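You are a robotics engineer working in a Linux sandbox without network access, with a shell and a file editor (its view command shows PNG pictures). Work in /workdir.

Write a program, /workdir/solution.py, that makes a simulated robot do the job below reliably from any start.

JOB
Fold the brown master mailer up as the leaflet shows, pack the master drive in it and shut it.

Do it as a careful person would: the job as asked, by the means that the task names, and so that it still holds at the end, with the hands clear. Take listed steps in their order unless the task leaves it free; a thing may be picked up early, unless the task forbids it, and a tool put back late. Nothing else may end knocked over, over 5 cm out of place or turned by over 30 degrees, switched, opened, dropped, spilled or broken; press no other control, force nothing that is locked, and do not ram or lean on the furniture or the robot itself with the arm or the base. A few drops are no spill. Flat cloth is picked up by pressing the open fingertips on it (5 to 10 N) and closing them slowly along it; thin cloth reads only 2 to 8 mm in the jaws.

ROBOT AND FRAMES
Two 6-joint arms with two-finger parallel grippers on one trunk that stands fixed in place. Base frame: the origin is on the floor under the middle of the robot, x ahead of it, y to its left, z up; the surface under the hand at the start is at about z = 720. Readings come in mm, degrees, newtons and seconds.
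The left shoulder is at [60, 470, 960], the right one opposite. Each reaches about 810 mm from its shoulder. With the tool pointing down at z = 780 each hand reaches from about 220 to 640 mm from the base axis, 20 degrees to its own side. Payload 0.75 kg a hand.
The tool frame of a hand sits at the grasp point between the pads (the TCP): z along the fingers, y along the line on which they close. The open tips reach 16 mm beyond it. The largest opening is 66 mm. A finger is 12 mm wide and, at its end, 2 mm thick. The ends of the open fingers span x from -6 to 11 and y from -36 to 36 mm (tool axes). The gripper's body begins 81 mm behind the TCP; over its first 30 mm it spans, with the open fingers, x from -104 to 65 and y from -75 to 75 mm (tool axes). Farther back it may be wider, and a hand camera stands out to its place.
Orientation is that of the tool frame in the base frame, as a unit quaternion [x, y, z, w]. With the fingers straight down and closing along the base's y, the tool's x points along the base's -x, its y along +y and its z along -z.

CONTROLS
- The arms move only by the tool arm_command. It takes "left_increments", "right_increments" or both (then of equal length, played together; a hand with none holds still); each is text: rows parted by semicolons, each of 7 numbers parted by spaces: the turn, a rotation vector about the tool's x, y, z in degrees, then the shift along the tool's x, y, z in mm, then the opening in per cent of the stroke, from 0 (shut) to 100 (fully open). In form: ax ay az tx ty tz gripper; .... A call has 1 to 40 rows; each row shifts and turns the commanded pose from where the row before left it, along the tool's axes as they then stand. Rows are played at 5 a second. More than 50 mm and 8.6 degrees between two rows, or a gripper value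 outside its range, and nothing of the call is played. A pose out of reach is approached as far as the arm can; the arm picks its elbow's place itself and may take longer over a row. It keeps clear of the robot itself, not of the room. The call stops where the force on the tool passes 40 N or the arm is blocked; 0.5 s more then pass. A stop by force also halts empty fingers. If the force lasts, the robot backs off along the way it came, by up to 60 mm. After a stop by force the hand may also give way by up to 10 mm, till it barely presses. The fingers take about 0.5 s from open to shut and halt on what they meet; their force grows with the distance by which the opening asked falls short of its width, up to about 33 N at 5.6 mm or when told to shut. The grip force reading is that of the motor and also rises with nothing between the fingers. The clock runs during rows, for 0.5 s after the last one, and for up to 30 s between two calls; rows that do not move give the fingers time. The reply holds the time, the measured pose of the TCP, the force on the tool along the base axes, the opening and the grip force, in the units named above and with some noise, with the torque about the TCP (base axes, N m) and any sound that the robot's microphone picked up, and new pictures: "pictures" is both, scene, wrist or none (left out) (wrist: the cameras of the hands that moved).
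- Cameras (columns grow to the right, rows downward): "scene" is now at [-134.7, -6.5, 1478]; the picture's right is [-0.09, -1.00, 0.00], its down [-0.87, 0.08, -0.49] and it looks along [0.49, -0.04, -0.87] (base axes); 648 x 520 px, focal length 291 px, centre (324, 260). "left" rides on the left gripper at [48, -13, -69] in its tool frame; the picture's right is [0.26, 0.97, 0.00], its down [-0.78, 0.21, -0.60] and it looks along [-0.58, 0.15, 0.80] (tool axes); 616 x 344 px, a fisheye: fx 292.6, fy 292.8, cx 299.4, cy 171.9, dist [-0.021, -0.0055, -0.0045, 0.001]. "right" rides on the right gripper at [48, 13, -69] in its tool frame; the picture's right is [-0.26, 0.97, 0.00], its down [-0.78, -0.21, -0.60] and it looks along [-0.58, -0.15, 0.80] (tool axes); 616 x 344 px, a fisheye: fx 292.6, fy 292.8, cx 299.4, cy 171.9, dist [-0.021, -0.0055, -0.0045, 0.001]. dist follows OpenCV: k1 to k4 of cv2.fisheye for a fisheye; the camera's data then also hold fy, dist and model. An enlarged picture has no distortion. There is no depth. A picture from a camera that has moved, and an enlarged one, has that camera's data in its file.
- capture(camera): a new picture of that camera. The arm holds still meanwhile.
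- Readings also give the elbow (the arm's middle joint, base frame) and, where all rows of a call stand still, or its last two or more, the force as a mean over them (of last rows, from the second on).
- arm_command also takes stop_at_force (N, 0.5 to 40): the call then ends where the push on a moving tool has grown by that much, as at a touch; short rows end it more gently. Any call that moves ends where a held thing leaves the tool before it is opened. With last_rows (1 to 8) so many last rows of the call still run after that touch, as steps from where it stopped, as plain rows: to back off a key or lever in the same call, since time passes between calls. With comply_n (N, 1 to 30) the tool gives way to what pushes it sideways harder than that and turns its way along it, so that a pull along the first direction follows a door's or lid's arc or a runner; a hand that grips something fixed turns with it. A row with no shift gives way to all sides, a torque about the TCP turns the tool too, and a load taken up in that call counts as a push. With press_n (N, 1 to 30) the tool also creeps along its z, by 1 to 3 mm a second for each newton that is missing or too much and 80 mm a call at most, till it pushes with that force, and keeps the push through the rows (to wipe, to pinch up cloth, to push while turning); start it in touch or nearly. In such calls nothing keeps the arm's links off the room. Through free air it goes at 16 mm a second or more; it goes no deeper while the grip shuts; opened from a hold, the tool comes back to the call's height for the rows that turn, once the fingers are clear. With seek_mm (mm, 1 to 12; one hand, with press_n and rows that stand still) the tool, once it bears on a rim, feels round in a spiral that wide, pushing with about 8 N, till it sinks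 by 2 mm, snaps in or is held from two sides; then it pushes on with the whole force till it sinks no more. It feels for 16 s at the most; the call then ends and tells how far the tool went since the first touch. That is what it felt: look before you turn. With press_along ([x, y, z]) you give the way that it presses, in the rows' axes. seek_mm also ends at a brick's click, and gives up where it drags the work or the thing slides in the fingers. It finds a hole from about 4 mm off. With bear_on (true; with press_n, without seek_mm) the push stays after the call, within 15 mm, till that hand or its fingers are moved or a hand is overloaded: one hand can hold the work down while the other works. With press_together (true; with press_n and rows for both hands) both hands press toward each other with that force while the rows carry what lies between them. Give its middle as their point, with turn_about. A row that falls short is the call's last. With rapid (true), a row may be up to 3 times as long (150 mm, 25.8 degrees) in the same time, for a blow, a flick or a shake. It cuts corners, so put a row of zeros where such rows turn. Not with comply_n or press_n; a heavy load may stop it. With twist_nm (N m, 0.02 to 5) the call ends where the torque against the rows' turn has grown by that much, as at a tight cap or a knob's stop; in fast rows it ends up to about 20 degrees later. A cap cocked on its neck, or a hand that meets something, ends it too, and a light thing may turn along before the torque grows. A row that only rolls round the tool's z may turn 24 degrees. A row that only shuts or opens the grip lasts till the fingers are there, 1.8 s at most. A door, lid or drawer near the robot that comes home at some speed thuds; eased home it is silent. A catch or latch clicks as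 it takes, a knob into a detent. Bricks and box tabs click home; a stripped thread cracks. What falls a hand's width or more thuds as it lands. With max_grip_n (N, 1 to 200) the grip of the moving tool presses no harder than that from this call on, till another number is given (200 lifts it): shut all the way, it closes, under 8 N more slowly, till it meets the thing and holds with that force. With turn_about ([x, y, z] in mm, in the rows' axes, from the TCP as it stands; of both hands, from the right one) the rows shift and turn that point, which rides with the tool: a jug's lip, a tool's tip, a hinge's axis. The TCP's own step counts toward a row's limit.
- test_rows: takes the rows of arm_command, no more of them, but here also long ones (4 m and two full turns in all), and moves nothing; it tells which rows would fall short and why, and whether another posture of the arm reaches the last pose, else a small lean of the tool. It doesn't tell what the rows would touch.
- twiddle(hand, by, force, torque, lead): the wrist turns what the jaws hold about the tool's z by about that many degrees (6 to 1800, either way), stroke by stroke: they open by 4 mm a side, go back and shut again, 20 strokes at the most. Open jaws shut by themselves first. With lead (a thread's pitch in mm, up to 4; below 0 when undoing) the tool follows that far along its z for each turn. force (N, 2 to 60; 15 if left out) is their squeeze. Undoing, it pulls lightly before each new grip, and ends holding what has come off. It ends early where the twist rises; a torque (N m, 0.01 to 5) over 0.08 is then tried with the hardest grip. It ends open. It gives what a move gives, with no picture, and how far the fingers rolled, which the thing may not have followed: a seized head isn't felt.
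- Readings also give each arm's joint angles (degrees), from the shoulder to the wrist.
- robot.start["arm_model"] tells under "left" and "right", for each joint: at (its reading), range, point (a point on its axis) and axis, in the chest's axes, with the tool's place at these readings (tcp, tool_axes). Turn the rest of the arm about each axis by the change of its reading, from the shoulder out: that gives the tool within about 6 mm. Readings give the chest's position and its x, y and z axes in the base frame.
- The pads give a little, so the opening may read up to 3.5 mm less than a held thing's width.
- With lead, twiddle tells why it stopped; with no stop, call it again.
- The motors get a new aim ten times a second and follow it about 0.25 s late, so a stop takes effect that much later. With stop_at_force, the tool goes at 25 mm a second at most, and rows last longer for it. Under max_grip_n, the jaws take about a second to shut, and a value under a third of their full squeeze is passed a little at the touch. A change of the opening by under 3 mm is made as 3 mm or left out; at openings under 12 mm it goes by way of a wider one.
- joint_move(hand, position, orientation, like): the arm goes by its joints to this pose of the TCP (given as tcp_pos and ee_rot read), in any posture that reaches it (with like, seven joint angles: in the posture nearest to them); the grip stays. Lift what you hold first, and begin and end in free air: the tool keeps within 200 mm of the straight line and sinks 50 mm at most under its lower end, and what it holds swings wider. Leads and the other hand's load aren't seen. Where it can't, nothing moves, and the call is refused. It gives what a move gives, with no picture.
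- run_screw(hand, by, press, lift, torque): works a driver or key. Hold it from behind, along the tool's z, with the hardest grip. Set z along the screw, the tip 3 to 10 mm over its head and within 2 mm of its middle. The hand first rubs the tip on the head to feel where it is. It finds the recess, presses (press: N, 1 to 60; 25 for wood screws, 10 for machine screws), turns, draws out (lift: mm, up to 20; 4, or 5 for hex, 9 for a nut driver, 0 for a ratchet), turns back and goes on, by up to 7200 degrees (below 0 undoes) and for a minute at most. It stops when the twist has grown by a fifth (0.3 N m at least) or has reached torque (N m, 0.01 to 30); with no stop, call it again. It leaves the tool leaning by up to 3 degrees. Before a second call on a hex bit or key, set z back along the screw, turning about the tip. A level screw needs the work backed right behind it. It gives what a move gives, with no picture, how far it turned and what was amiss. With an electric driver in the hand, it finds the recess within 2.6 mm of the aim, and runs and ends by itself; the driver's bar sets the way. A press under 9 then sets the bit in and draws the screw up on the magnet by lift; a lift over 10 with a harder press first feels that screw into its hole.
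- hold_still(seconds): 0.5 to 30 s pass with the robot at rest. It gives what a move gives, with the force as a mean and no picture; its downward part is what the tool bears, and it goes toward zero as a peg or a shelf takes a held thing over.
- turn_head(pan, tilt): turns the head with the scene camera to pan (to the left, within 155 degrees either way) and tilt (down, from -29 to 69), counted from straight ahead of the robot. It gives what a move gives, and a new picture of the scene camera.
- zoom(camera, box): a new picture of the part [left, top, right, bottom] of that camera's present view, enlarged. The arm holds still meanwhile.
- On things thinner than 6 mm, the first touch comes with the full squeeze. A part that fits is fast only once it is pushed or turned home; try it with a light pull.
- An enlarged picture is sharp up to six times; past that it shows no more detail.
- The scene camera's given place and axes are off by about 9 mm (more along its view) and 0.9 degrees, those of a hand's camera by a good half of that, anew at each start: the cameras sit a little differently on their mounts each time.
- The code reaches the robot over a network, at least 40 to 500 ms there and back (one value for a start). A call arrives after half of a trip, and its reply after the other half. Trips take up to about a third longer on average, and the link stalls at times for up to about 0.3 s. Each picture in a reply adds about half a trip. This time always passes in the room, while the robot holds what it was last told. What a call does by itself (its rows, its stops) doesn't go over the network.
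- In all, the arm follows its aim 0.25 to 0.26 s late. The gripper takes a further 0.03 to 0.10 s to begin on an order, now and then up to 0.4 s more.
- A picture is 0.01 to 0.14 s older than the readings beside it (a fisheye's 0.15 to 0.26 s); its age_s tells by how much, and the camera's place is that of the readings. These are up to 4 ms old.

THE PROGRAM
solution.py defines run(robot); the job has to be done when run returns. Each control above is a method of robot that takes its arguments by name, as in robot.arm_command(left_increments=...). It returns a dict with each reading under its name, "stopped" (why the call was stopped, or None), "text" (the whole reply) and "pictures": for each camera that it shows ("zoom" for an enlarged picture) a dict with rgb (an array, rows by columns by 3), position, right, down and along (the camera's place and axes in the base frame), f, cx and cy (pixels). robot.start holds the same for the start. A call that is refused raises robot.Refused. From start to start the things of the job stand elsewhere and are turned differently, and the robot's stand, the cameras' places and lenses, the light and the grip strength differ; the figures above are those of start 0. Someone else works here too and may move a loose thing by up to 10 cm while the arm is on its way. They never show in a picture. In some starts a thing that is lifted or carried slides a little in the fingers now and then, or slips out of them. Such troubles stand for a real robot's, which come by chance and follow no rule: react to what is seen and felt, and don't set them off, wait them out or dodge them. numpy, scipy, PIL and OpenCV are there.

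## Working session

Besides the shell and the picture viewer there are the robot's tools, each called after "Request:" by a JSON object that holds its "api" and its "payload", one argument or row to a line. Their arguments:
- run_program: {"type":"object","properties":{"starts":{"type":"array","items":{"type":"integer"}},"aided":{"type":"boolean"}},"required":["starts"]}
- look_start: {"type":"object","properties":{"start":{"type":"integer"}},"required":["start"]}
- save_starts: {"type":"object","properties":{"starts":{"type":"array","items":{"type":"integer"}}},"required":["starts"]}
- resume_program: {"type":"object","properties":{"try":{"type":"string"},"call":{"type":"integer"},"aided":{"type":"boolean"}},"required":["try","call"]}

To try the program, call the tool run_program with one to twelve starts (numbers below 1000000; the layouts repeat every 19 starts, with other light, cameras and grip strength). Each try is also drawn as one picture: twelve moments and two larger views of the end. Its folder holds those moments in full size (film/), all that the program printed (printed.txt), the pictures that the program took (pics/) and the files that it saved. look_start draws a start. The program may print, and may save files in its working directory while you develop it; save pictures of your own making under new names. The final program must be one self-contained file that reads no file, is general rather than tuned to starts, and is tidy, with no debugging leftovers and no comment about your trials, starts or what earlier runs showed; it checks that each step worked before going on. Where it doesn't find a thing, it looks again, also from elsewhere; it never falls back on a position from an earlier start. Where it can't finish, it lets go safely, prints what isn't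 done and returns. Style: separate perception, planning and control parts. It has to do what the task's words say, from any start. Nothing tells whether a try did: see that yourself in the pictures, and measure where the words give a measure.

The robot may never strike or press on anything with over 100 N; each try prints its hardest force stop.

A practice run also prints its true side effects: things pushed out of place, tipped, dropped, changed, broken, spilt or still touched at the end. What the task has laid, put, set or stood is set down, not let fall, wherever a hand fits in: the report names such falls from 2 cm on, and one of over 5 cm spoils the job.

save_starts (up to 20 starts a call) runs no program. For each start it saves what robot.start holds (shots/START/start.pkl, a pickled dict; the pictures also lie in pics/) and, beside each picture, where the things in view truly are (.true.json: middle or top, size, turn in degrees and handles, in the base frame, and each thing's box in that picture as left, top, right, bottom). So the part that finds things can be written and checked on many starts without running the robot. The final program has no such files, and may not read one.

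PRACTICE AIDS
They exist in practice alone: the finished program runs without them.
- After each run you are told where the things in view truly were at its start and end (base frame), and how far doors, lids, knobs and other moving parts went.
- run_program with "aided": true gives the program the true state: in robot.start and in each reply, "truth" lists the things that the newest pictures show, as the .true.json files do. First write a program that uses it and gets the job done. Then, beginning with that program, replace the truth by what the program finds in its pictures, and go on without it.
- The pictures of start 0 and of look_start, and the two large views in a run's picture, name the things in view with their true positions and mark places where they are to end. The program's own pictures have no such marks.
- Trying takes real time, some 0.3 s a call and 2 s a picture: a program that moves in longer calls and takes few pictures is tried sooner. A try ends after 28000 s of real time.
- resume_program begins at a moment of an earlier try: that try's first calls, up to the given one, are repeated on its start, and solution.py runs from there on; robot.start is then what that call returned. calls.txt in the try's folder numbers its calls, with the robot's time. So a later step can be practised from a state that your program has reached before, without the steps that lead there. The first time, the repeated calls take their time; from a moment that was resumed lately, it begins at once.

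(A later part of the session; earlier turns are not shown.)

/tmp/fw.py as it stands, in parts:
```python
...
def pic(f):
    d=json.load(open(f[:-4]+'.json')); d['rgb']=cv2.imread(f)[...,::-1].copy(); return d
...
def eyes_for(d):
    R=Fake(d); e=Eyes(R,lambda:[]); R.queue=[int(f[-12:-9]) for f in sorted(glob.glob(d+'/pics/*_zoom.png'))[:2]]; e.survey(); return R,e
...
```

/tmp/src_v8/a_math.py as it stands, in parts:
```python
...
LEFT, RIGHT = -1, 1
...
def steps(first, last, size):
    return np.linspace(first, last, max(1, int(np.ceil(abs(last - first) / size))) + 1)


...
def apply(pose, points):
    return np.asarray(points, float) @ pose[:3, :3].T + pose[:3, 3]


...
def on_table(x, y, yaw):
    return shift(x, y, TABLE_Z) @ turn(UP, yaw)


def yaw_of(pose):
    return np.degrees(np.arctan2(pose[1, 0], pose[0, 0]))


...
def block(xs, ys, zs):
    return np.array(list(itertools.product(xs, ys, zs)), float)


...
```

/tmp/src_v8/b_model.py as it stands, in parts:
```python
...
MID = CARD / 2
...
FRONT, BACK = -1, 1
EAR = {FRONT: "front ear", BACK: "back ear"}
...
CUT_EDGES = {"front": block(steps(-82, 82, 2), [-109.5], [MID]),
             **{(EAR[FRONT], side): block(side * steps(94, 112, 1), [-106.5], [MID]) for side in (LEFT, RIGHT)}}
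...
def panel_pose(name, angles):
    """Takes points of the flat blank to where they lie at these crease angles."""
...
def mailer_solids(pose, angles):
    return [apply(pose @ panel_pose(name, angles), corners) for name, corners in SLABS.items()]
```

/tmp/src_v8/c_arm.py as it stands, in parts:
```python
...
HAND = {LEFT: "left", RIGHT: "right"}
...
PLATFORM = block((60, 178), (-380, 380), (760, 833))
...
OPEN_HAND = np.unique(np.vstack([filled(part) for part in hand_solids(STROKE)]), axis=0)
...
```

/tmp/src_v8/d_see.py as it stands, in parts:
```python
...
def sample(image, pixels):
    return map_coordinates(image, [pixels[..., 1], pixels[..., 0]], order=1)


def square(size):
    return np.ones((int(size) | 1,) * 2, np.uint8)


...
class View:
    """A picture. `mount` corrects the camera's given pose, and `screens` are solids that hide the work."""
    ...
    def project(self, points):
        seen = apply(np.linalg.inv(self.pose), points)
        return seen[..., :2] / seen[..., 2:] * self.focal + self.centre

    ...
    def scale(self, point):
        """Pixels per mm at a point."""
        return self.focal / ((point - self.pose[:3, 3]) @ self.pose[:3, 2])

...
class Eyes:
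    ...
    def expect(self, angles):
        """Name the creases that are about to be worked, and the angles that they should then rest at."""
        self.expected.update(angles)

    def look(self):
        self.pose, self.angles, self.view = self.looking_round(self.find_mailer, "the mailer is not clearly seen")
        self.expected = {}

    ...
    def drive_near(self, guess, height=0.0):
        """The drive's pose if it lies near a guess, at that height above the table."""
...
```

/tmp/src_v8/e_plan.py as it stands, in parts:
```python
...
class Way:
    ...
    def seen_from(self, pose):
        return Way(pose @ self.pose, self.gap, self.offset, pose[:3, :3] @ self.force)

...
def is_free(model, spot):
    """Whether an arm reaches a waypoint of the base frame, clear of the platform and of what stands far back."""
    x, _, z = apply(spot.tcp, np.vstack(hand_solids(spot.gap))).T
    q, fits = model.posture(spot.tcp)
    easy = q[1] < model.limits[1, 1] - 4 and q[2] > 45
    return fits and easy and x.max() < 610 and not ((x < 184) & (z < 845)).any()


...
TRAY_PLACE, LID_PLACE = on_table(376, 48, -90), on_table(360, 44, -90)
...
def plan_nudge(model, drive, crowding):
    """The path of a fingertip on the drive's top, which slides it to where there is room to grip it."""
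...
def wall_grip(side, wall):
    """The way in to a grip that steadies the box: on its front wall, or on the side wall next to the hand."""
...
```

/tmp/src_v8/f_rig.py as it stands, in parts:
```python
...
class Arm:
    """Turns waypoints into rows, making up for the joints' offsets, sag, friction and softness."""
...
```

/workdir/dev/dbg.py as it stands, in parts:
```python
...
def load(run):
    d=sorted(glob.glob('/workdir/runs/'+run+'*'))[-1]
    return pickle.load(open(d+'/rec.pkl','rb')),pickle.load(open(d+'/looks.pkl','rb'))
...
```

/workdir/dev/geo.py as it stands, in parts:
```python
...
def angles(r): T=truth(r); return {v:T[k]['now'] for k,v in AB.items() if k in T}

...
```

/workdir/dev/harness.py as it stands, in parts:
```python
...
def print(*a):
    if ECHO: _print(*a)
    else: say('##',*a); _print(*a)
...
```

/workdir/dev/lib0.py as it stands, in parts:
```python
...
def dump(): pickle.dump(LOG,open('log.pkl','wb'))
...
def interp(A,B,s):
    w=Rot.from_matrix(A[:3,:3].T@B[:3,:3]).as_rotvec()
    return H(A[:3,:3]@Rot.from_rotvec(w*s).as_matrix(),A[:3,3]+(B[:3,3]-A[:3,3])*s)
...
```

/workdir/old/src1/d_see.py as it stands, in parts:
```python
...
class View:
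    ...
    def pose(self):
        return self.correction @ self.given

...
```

View /tmp/m.png

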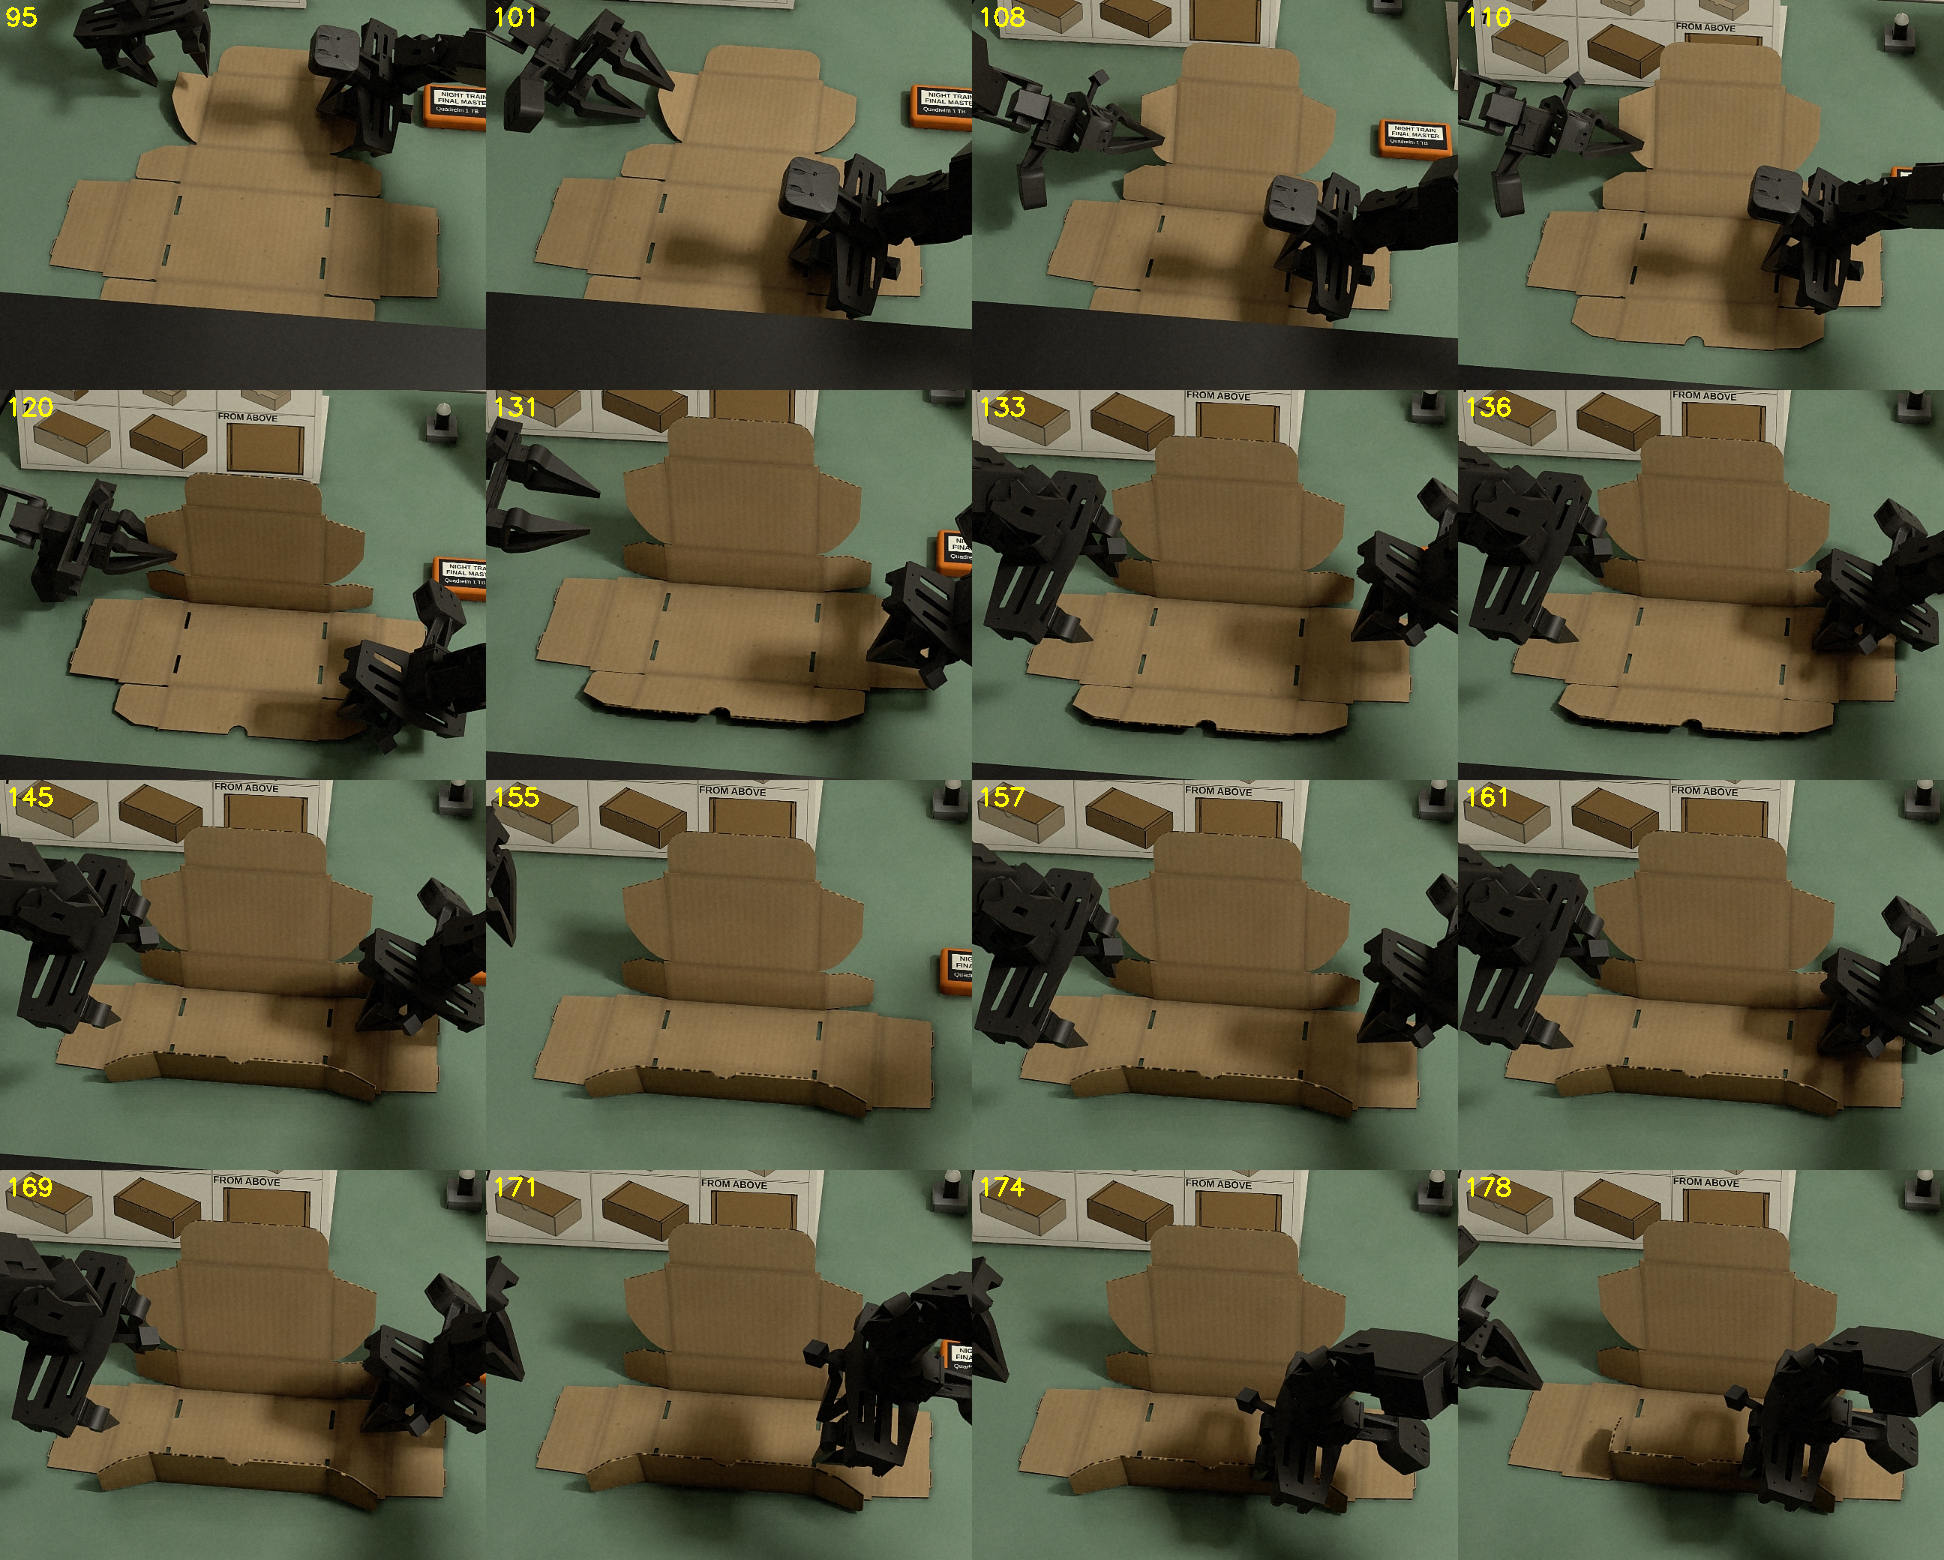

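```bash
cd /workdir; cat > /tmp/edge2.py <<'E'
import sys; sys.path.insert(0,'/tmp')
from fw import *
import pickle
S=pickle.load(open('/tmp/edgeset.pkl','rb'))
if not any(s['run'].startswith('053') for s in S):
    for d,n in (('runs/053_start2007',120),('runs/053_start2007',145),('runs/053_start2007',169),('runs/053_start2013',145),('runs/053_start2013',169)):
        R,e=eyes_for(d); R.queue=[n]
        e.angles.update({'back':85,'front':22}); e.pose=on_table(384,100,-90)
        e.expect({"front": 87, (EAR[FRONT], LEFT): -9, (EAR[FRONT], RIGHT): -9}); e.look()
        S.append(dict(run=d[5:],i=n,name='front',old=0,true=90.,pic=pic(d+'/pics/%03d_zoom.png'%n),mount=e.mount,screens=[],pose=e.pose,angles=dict(e.angles)))
    pickle.dump(S,open('/tmp/edgeset.pkl','wb'))
from scipy.ndimage import uniform_filter1d, gaussian_filter1d
A=steps(-21,120,1.5)
EDG={'front':block(steps(-82,82,1),[-109.5],[MID])}
for side in (-1,1):
    u=steps(90,134,1); EDG['front ear',side]=np.column_stack([side*u,np.interp(u,(84.8,111,135.6),(-107.5,-105.8,-91.5)),0*u+MID])
def curves(s):
    v=View(s['pic'],s['mount'],[PLATFORM,*s['screens']]); n=s['name']; L=np.log(v.light+10); out={k:[] for k in ('old','along','along_short','mix')}
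    spread=cv2.morphologyEx(L,cv2.MORPH_GRADIENT,square(4*v.scale(s['pose'][:3,3])))*v.open
    for a in A:
        M=s['pose']@panel_pose(n,{**s['angles'],n:a})
        out['old'].append(sample(spread,v.project(apply(M,CUT_EDGES[n]))).mean())
        px=v.project(apply(M,EDG[n])); p=sample(L,px); o=sample(v.open,px)
        r=np.minimum(np.abs(p-gaussian_filter1d(p,2.5)),0.15)*o
        out['along'].append(r.mean()); out['along_short'].append(r.mean() if n=='front' else r[4:23].mean())
        out['mix'].append((r*np.minimum(sample(spread,px),0.6)).mean())
    return {k:np.array(c) for k,c in out.items()}
C=[curves(s) for s in S]
pickle.dump((A,C,[{k:s[k] for k in ('run','i','name','true')} for s in S]),open('/tmp/curves.pkl','wb'))
for k in C[0]:
  for kind in ('front','ear'):
    rows=[]
    for s,c in zip(S,C):
        if (s['name']=='front')!=(kind=='front'): continue
        c=c[k]; lim=65 if kind=='front' else 60; ok=(A>lim)==(s['true']>lim)
        rows.append((c[ok].max()/c[~ok].max(),s['run'],s['i'],s['true'],A[c.argmax()]))
    rows.sort(); print(k,kind,len(rows),'median %.2f'%np.median([r[0] for r in rows]),'err95 %.1f'%np.percentile([abs(r[3]-r[4]) for r in rows],95))
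    for r in rows[:6]: print('    %.2f'%r[0],*r[1:])
E
python3 /tmp/edge2.py
```

```text
old front 47 median 1.06 err95 31.5
    0.86 053_start2013 145 90.0 58.5
    0.89 043_start92 125 86.0 58.5
    0.91 042_start53 116 84.9 58.5
    0.92 053_start2007 169 90.0 57.0
    0.93 045_start106 125 87.0 58.5
    0.97 053_start2007 145 90.0 57.0
old ear 171 median 5.45 err95 11.1
    1.38 045_start87 126 -9.1 1.5
    1.41 043_start87 126 -8.7 1.5
    1.41 044_start87 126 -8.7 1.5
    1.60 042_start74 174 -6.7 -1.5
    1.65 047_start110 134 -5.1 3.0
    1.67 043_start92 142 -7.7 3.0
along front 47 median 3.87 err95 2.0
    2.51 053_start2013 145 90.0 87.0
    2.68 053_start2007 145 90.0 88.5
    2.91 053_start2007 169 90.0 91.5
    3.17 053_start2013 169 90.0 88.5
    3.19 043_start88 95 87.3 85.5
    3.28 043_start79 125 86.5 85.5
along ear 171 median 2.50 err95 10.2
    1.02 043_start87 126 -8.7 1.5
    1.02 044_start87 126 -8.7 1.5
    1.02 043_start76 142 -6.8 4.5
    1.02 047_start113 134 -7.7 1.5
    1.04 045_start87 126 -9.1 1.5
    1.07 045_start110 134 -1.0 7.5
along_short front 47 median 3.87 err95 2.0
    2.51 053_start2013 145 90.0 87.0
    2.68 053_start2007 145 90.0 88.5
    2.91 053_start2007 169 90.0 91.5
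    3.17 053_start2013 169 90.0 88.5
    3.19 043_start88 95 87.3 85.5
    3.28 043_start79 125 86.5 85.5
along_short ear 171 median 5.36 err95 13.8
    1.02 043_start76 142 -6.8 6.0
    1.27 047_start123 151 -5.6 1.5
    1.29 042_start39 139 -7.4 3.0
    1.29 043_start87 126 -8.7 1.5
    1.29 044_start87 126 -8.7 1.5
    1.33 045_start87 126 -9.1 1.5
mix front 47 median 4.26 err95 2.0
    2.43 053_start2013 145 90.0 87.0
    2.82 053_start2007 145 90.0 88.5
    2.89 053_start2007 169 90.0 91.5
    3.23 042_start46 116 86.5 85.5
    3.27 053_start2013 169 90.0 88.5
    3.27 043_start88 95 87.3 85.5
mix ear 171 median 4.28 err95 10.2
    1.21 043_start76 142 -6.8 4.5
    1.23 043_start87 126 -8.7 1.5
    1.23 044_start87 126 -8.7 1.5
    1.25 047_start113 134 -7.7 1.5
    1.27 047_start123 151 -5.6 1.5
    1.30 051_start148 144 -5.5 6.0
```

```bash
cd /workdir; cat > /tmp/edge3.py <<'E'
import sys; sys.path.insert(0,'/tmp')
from fw import *
import pickle
A,C,S=pickle.load(open('/tmp/curves.pkl','rb'))
for k in C[0]:
  for fold in (0,1):
    rows=[]
    for s,c in zip(S,C):
        if s['name']=='front' or (s['true']>60)!=fold: continue
        c=c[k]; ok=(A>60)==(s['true']>60)
        rows.append((c[ok].max()/c[~ok].max(),c[ok].max(),c[~ok].max(),A[~ok][c[~ok].argmax()],s['name'][1]))
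    rows=np.array(sorted(rows)); print(k,fold,len(rows),'ratio',rows[:5,0],'right',np.percentile(rows[:,1],[0,50,100]).round(3).tolist(),'wrong',np.percentile(rows[:,2],[0,50,100]).round(3).tolist(),rows[:5,3],rows[:5,4])
S=pickle.load(open('/tmp/edgeset.pkl','rb')); ims=[]
for run,i in (('043_start76',142),('043_start87',126),('047_start113',134),('047_start123',151)):
    s=[s for s in S if s['run']==run and s['i']==i][0]; v=View(s['pic'],s['mount']); n=s['name']; im=cv2.resize(s['pic']['rgb'][...,::-1],None,fx=3,fy=3,interpolation=cv2.INTER_CUBIC)
    for a,c in ((s['true'],(0,255,0)),(80,(0,0,255))):
        P=v.project(apply(s['pose']@panel_pose(n,{**s['angles'],n:a}),CUT_EDGES[n]))*3+1
        for p in P[::6]: cv2.circle(im,tuple(p.round().astype(int)),1,c,-1)
    x,y=P[0].astype(int); ims.append(cv2.copyMakeBorder(im,200,200,200,200,0)[y:y+400,x:x+400])
cv2.imwrite('/tmp/m.png',np.hstack(ims))
E
python3 /tmp/edge3.py
```

```text
old 0 84 ratio [1.38 1.41 1.41 1.6  1.65] right [0.403, 0.691, 1.157] wrong [0.078, 0.193, 0.592] [ 81.   84.   84.  117.   76.5] [1. 1. 1. 1. 1.]
old 1 87 ratio [3.55 3.66 3.68 3.77 3.77] right [0.454, 0.699, 1.077] wrong [0.05, 0.086, 0.21] [60.  30.  28.5 45.  45. ] [ 1. -1. -1. -1. -1.]
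along 0 84 ratio [1.02 1.02 1.02 1.02 1.04] right [0.04, 0.054, 0.105] wrong [0.007, 0.026, 0.049] [ 93.   93.  117.   96.   91.5] [1. 1. 1. 1. 1.]
along 1 87 ratio [1.58 1.69 1.9  1.91 1.93] right [0.046, 0.071, 0.12] wrong [0.009, 0.025, 0.032] [-21.  -21.  -21.  -21.  -19.5] [ 1.  1.  1.  1. -1.]
along_short 0 84 ratio [1.02 1.27 1.29 1.29 1.29] right [0.067, 0.094, 0.126] wrong [0.006, 0.03, 0.087] [115.5 112.5 114.   90.   90. ] [1. 1. 1. 1. 1.]
along_short 1 87 ratio [3.06 3.25 3.85 3.93 4.59] right [0.081, 0.107, 0.128] wrong [0.009, 0.015, 0.029] [ 4.5  3.  -3.  58.5 33. ] [1. 1. 1. 1. 1.]
mix 0 84 ratio [1.21 1.23 1.23 1.25 1.27] right [0.019, 0.031, 0.062] wrong [0.001, 0.011, 0.025] [117.   88.5  88.5  94.5 115.5] [1. 1. 1. 1. 1.]
mix 1 87 ratio [2.1  2.7  2.81 2.81 2.93] right [0.024, 0.04, 0.069] wrong [0.001, 0.008, 0.012] [-21. -21. -18. -18. -21.] [ 1.  1. -1. -1.  1.]
```

View /tmp/m.png

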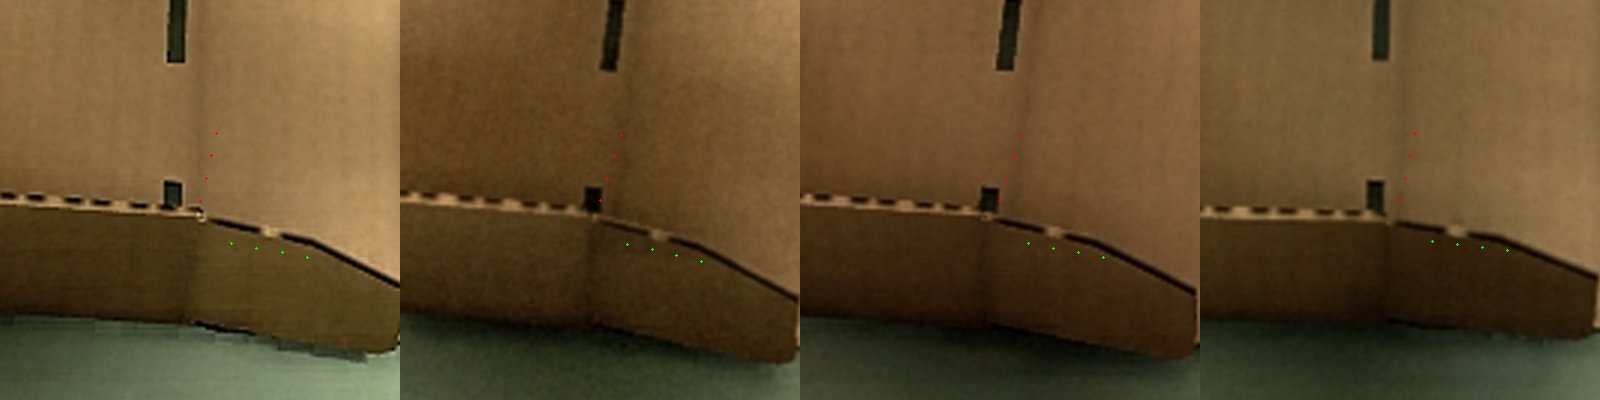

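```bash
cd /workdir; cat > /tmp/edge4.py <<'E'
import sys; sys.path.insert(0,'/tmp')
from fw import *
import pickle
S=pickle.load(open('/tmp/edgeset.pkl','rb'))
A=steps(-21,120,1.5)
def E(lo,hi): return {'front':block(steps(-82,82,1),[-109.5],[MID]),**{('front ear',side):block(side*steps(lo,hi,1),[-106.5],[MID]) for side in (-1,1)}}
ED={'94-112':E(94,112),'98-114':E(98,114),'100-116':E(100,116)}
def curves(s):
    v=View(s['pic'],s['mount'],[PLATFORM,*s['screens']]); n=s['name']; L=np.log(v.light+10); out={}
    spread=cv2.morphologyEx(L,cv2.MORPH_GRADIENT,square(4*v.scale(s['pose'][:3,3])))*v.open
    for a in A:
        M=s['pose']@panel_pose(n,{**s['angles'],n:a})
        for en,e in ED.items():
            px=v.project(apply(M,e[n])); p=sample(L,px); r=sample(spread,px); d=np.abs(np.diff(p))
            for k,val in (('across',r.mean()),('prod',r.mean()*d.mean()),('medprod',np.median(r)*d.mean()),('cap',r.mean()*np.minimum(d,.1).mean())): out.setdefault((en,k),[]).append(val)
    return {k:np.array(c) for k,c in out.items()}
C=[curves(s) for s in S]
for k in C[0]:
  t=''
  for kind in ('front','open','folded'):
    rows=[]
    for s,c in zip(S,C):
        if kind!=('front' if s['name']=='front' else 'folded' if s['true']>60 else 'open'): continue
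        c=c[k]; lim=65 if kind=='front' else 60; ok=(A>lim)==(s['true']>lim)
        rows.append((c[ok].max()/c[~ok].max(),abs(s['true']-A[c.argmax()])))
    rows=np.array(sorted(rows)); t+=' | %s %s maxerr %.0f'%(kind,rows[:3,0],rows[:,1].max())
  print(k,t)
E
python3 /tmp/edge4.py
```

```text
('94-112', 'across')  | front [0.86 0.88 0.91] maxerr 33 | open [1.38 1.41 1.41] maxerr 14 | folded [3.55 3.66 3.68] maxerr 12
('94-112', 'prod')  | front [3.12 3.22 3.25] maxerr 4 | open [1.28 1.53 1.53] maxerr 18 | folded [11.62 11.77 13.35] maxerr 23
('94-112', 'medprod')  | front [3.08 3.17 3.18] maxerr 4 | open [7.81 9.02 9.02] maxerr 19 | folded [11.6  12.77 14.32] maxerr 15
('94-112', 'cap')  | front [1.66 1.95 2.05] maxerr 4 | open [2.87 2.87 2.96] maxerr 18 | folded [8.66 8.68 8.87] maxerr 30
('98-114', 'across')  | front [0.86 0.88 0.91] maxerr 33 | open [2.58 2.94 3.3 ] maxerr 13 | folded [3.04 3.13 3.13] maxerr 13
('98-114', 'prod')  | front [3.12 3.22 3.25] maxerr 4 | open [3.58 4.48 6.56] maxerr 12 | folded [ 9.67  9.74 10.45] maxerr 12
('98-114', 'medprod')  | front [3.08 3.17 3.18] maxerr 4 | open [34.09 35.29 37.13] maxerr 15 | folded [10.13 11.55 11.55] maxerr 12
('98-114', 'cap')  | front [1.66 1.95 2.05] maxerr 4 | open [ 7.17 10.44 11.87] maxerr 13 | folded [6.34 6.83 6.93] maxerr 12
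('100-116', 'across')  | front [0.86 0.88 0.91] maxerr 33 | open [3.43 4.13 4.19] maxerr 11 | folded [2.89 2.9  2.9 ] maxerr 10
('100-116', 'prod')  | front [3.12 3.22 3.25] maxerr 4 | open [13.88 27.91 31.88] maxerr 12 | folded [ 7.91  8.71 10.53] maxerr 8
('100-116', 'medprod')  | front [3.08 3.17 3.18] maxerr 4 | open [35.44 35.56 40.69] maxerr 12 | folded [10.12 10.66 10.91] maxerr 8
('100-116', 'cap')  | front [1.66 1.95 2.05] maxerr 4 | open [19.47 21.06 28.21] maxerr 12 | folded [5.47 6.24 7.15] maxerr 8
```

```bash
cd /workdir; cat > /tmp/map.py <<'E'
import sys; sys.path.insert(0,'/tmp')
from fw import *
import pickle
st=pickle.load(open('shots/10/start.pkl','rb'))
M={s:Arm(s,st).nominal for s in HAND}
ys=range(-70,260,20)
for wall in ('side','front'):
  for yaw in (-90,-75,-105):
    print(wall,yaw,'  y:',*ys)
    for x in range(270,480,25):
        t=''
        for y in ys:
            P=on_table(x,y,yaw); t+=' '+''.join(HAND[s][0].upper() if all(is_free(M[s],w.seen_from(P)) for w in wall_grip(s,wall)) else '.' for s in HAND)
        print('  ',x,t)
# the slide of start 2005
from scipy.spatial import ConvexHull
ang={'front':90,'back':90,'lid':-43,'tuck':67,**{(n,s):a for n,a in (('front ear',90),('back ear',90),('outer',90),('top',90),('inner',90),('wing',100)) for s in HAND}}
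R,e=eyes_for('runs/053_start2005'); e.angles.update(ang); e.pose=LID_PLACE; R.queue=[277]; e.look(); print('box',e.pose[:2,3],yaw_of(e.pose),e.angles['lid'])
for n,g in ((260,(495,-120)),(280,(580,-100)),(291,(510,-110))):
    R.queue=[n]; d=e.drive_near(on_table(*g,-90)); print(n,d[:2,3],yaw_of(d))
    if n==280: D=d
path=plan_nudge(M[RIGHT],D,lambda p:0); H=ConvexHull(np.vstack(mailer_solids(e.pose,e.angles))).equations
print(path[0].pose)
print([round(float((apply(s.tcp,OPEN_HAND)@H[:,:3].T+H[:,3]).max(1).min())) for s in path])
E
python3 /tmp/map.py
```

```text
side -90   y: -70 -50 -30 -10 10 30 50 70 90 110 130 150 170 190 210 230 250
   270  .. .. .. .. .. .. .. .. .. .. .. .. .. .. .. .. ..
   295  .. .. .. .. .. .. .. .. .. .. .. .. .. .. .. .. ..
   320  .. .. .. .. .. .. .. .. .. .. .. .. .. .. .. .. ..
   345  LR LR LR LR LR LR LR LR LR LR LR LR LR L. L. L. L.
   370  LR LR LR LR LR LR LR LR LR LR LR LR L. L. L. L. L.
   395  LR LR LR LR LR LR LR LR LR LR LR LR L. L. L. L. L.
   420  LR LR LR LR LR LR LR LR LR LR LR L. L. L. L. L. L.
   445  LR LR LR LR LR LR LR LR LR LR LR L. L. L. L. L. L.
   470  LR LR LR LR LR LR LR LR LR LR L. L. L. L. L. L. L.
side -75   y: -70 -50 -30 -10 10 30 50 70 90 110 130 150 170 190 210 230 250
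   270  .. .. .. .. .. .. .. .. .. .. .. .. .. .. .. .. ..
   295  .. .. .. .. .. .. .. .. .. .. .. .. .. .. .. .. ..
   320  .R .R .R .R .R .R .R .R .R .R .R .R .R .R .. .. ..
   345  .R .R .R .R .R .R .R .R .R .R .R .R .R .R .. .. ..
   370  LR LR LR LR LR LR LR LR LR LR LR LR LR L. L. L. L.
   395  LR LR LR LR LR LR LR LR LR LR LR LR LR L. L. L. L.
   420  LR LR LR LR LR LR LR LR LR LR LR LR L. L. L. L. L.
   445  LR LR LR LR LR LR LR LR LR LR LR LR L. L. L. L. L.
   470  LR LR LR LR LR LR LR LR LR LR LR L. L. L. L. L. L.
side -105   y: -70 -50 -30 -10 10 30 50 70 90 110 130 150 170 190 210 230 250
   270  .. .. .. .. .. .. .. .. .. .. .. .. .. .. .. .. ..
   295  .. .. .. .. .. .. .. .. .. .. .. .. .. .. .. .. ..
   320  L. L. L. L. L. L. L. L. L. L. L. L. L. L. L. L. ..
   345  L. L. L. L. L. L. L. L. L. L. L. L. L. L. L. L. ..
   370  LR LR LR LR LR LR LR LR LR LR LR L. L. L. L. L. L.
   395  LR LR LR LR LR LR LR LR LR LR L. L. L. L. L. .. L.
   420  LR LR LR LR LR LR LR LR LR LR L. L. L. L. L. L. L.
   445  LR LR LR LR LR LR LR LR LR L. L. L. L. L. L. L. L.
   470  LR LR LR LR LR LR LR LR LR L. L. L. L. L. L. L. L.
front -90   y: -70 -50 -30 -10 10 30 50 70 90 110 130 150 170 190 210 230 250
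   270  .. .. .. .. .. .. .. .. .. .. .. .. .. .. .. .. ..
   295  .. .. .. .. .. .. .. .. .. .. .. .. .. .. .. .. ..
   320  LR LR LR LR LR LR LR LR LR LR LR LR LR LR L. L. L.
   345  LR LR LR LR LR LR LR LR LR LR LR LR LR LR L. L. L.
   370  LR LR LR LR LR LR LR LR LR LR LR LR LR L. L. L. L.
   395  LR LR LR LR LR LR LR LR LR LR LR LR LR L. L. L. L.
   420  LR LR LR LR LR LR LR LR LR LR LR LR L. L. L. L. L.
   445  LR LR LR LR LR LR LR LR LR LR LR L. L. L. L. L. L.
   470  LR LR LR LR LR LR LR LR LR LR L. L. L. L. L. L. L.
front -75   y: -70 -50 -30 -10 10 30 50 70 90 110 130 150 170 190 210 230 250
   270  .. .. .. .. .. .. .. .. .. .. .. .. .. .. .. .. ..
   295  .. .. .. .. .. .. .. .. .. .. .. .. .. .. .. .. ..
   320  .R .R .R .R .R .R .R .R .R .R .R .R .R .R .. .. ..
   345  LR LR LR LR LR LR LR LR LR LR LR LR LR L. L. L. L.
   370  LR LR LR LR LR LR LR LR LR LR LR LR LR L. L. L. L.
   395  LR LR LR LR LR LR LR LR LR LR LR LR L. L. L. L. L.
   420  LR LR LR LR LR LR LR LR LR LR LR L. L. L. L. L. L.
   445  LR LR LR LR LR LR LR LR LR LR L. L. L. L. L. L. L.
   470  LR LR LR LR LR LR LR LR LR L. L. L. L. L. L. L. L.
front -105   y: -70 -50 -30 -10 10 30 50 70 90 110 130 150 170 190 210 230 250
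   270  .. .. .. .. .. .. .. .. .. .. .. .. .. .. .. .. ..
   295  .. .. .. .. .. .. .. .. .. .. .. .. .. .. .. .. ..
   320  L. L. L. L. L. L. L. L. L. L. L. L. L. L. L. L. L.
   345  LR LR LR LR LR LR LR LR LR LR LR LR L. L. L. L. L.
   370  LR LR LR LR LR LR LR LR LR LR LR LR LR L. L. L. L.
   395  LR LR LR LR LR LR LR LR LR LR LR LR L. L. L. L. L.
   420  LR LR LR LR LR LR LR LR LR LR LR LR L. L. L. L. L.
   445  LR LR LR LR LR LR LR LR LR LR LR L. L. L. L. L. L.
   470  LR LR LR LR LR LR LR LR LR LR L. L. L. L. L. L. L.
box [353.35  43.55] -89.07407438732744 -41.17301166782353
260 [ 487.42 -129.73] -91.0767952526115
280 [ 571.48 -109.34] -82.48820704440641
291 [ 502.28 -115.87] -82.56063787193845
[[   0.     -0.94    0.34  560.4 ]
 [  -1.     -0.      0.   -109.34]
 [  -0.     -0.34   -0.94  741.  ]
 [   0.      0.      0.      1.  ]]
[9, 3, -3, -9, -15, -21, -26, -27, -29, -30, -32]
```

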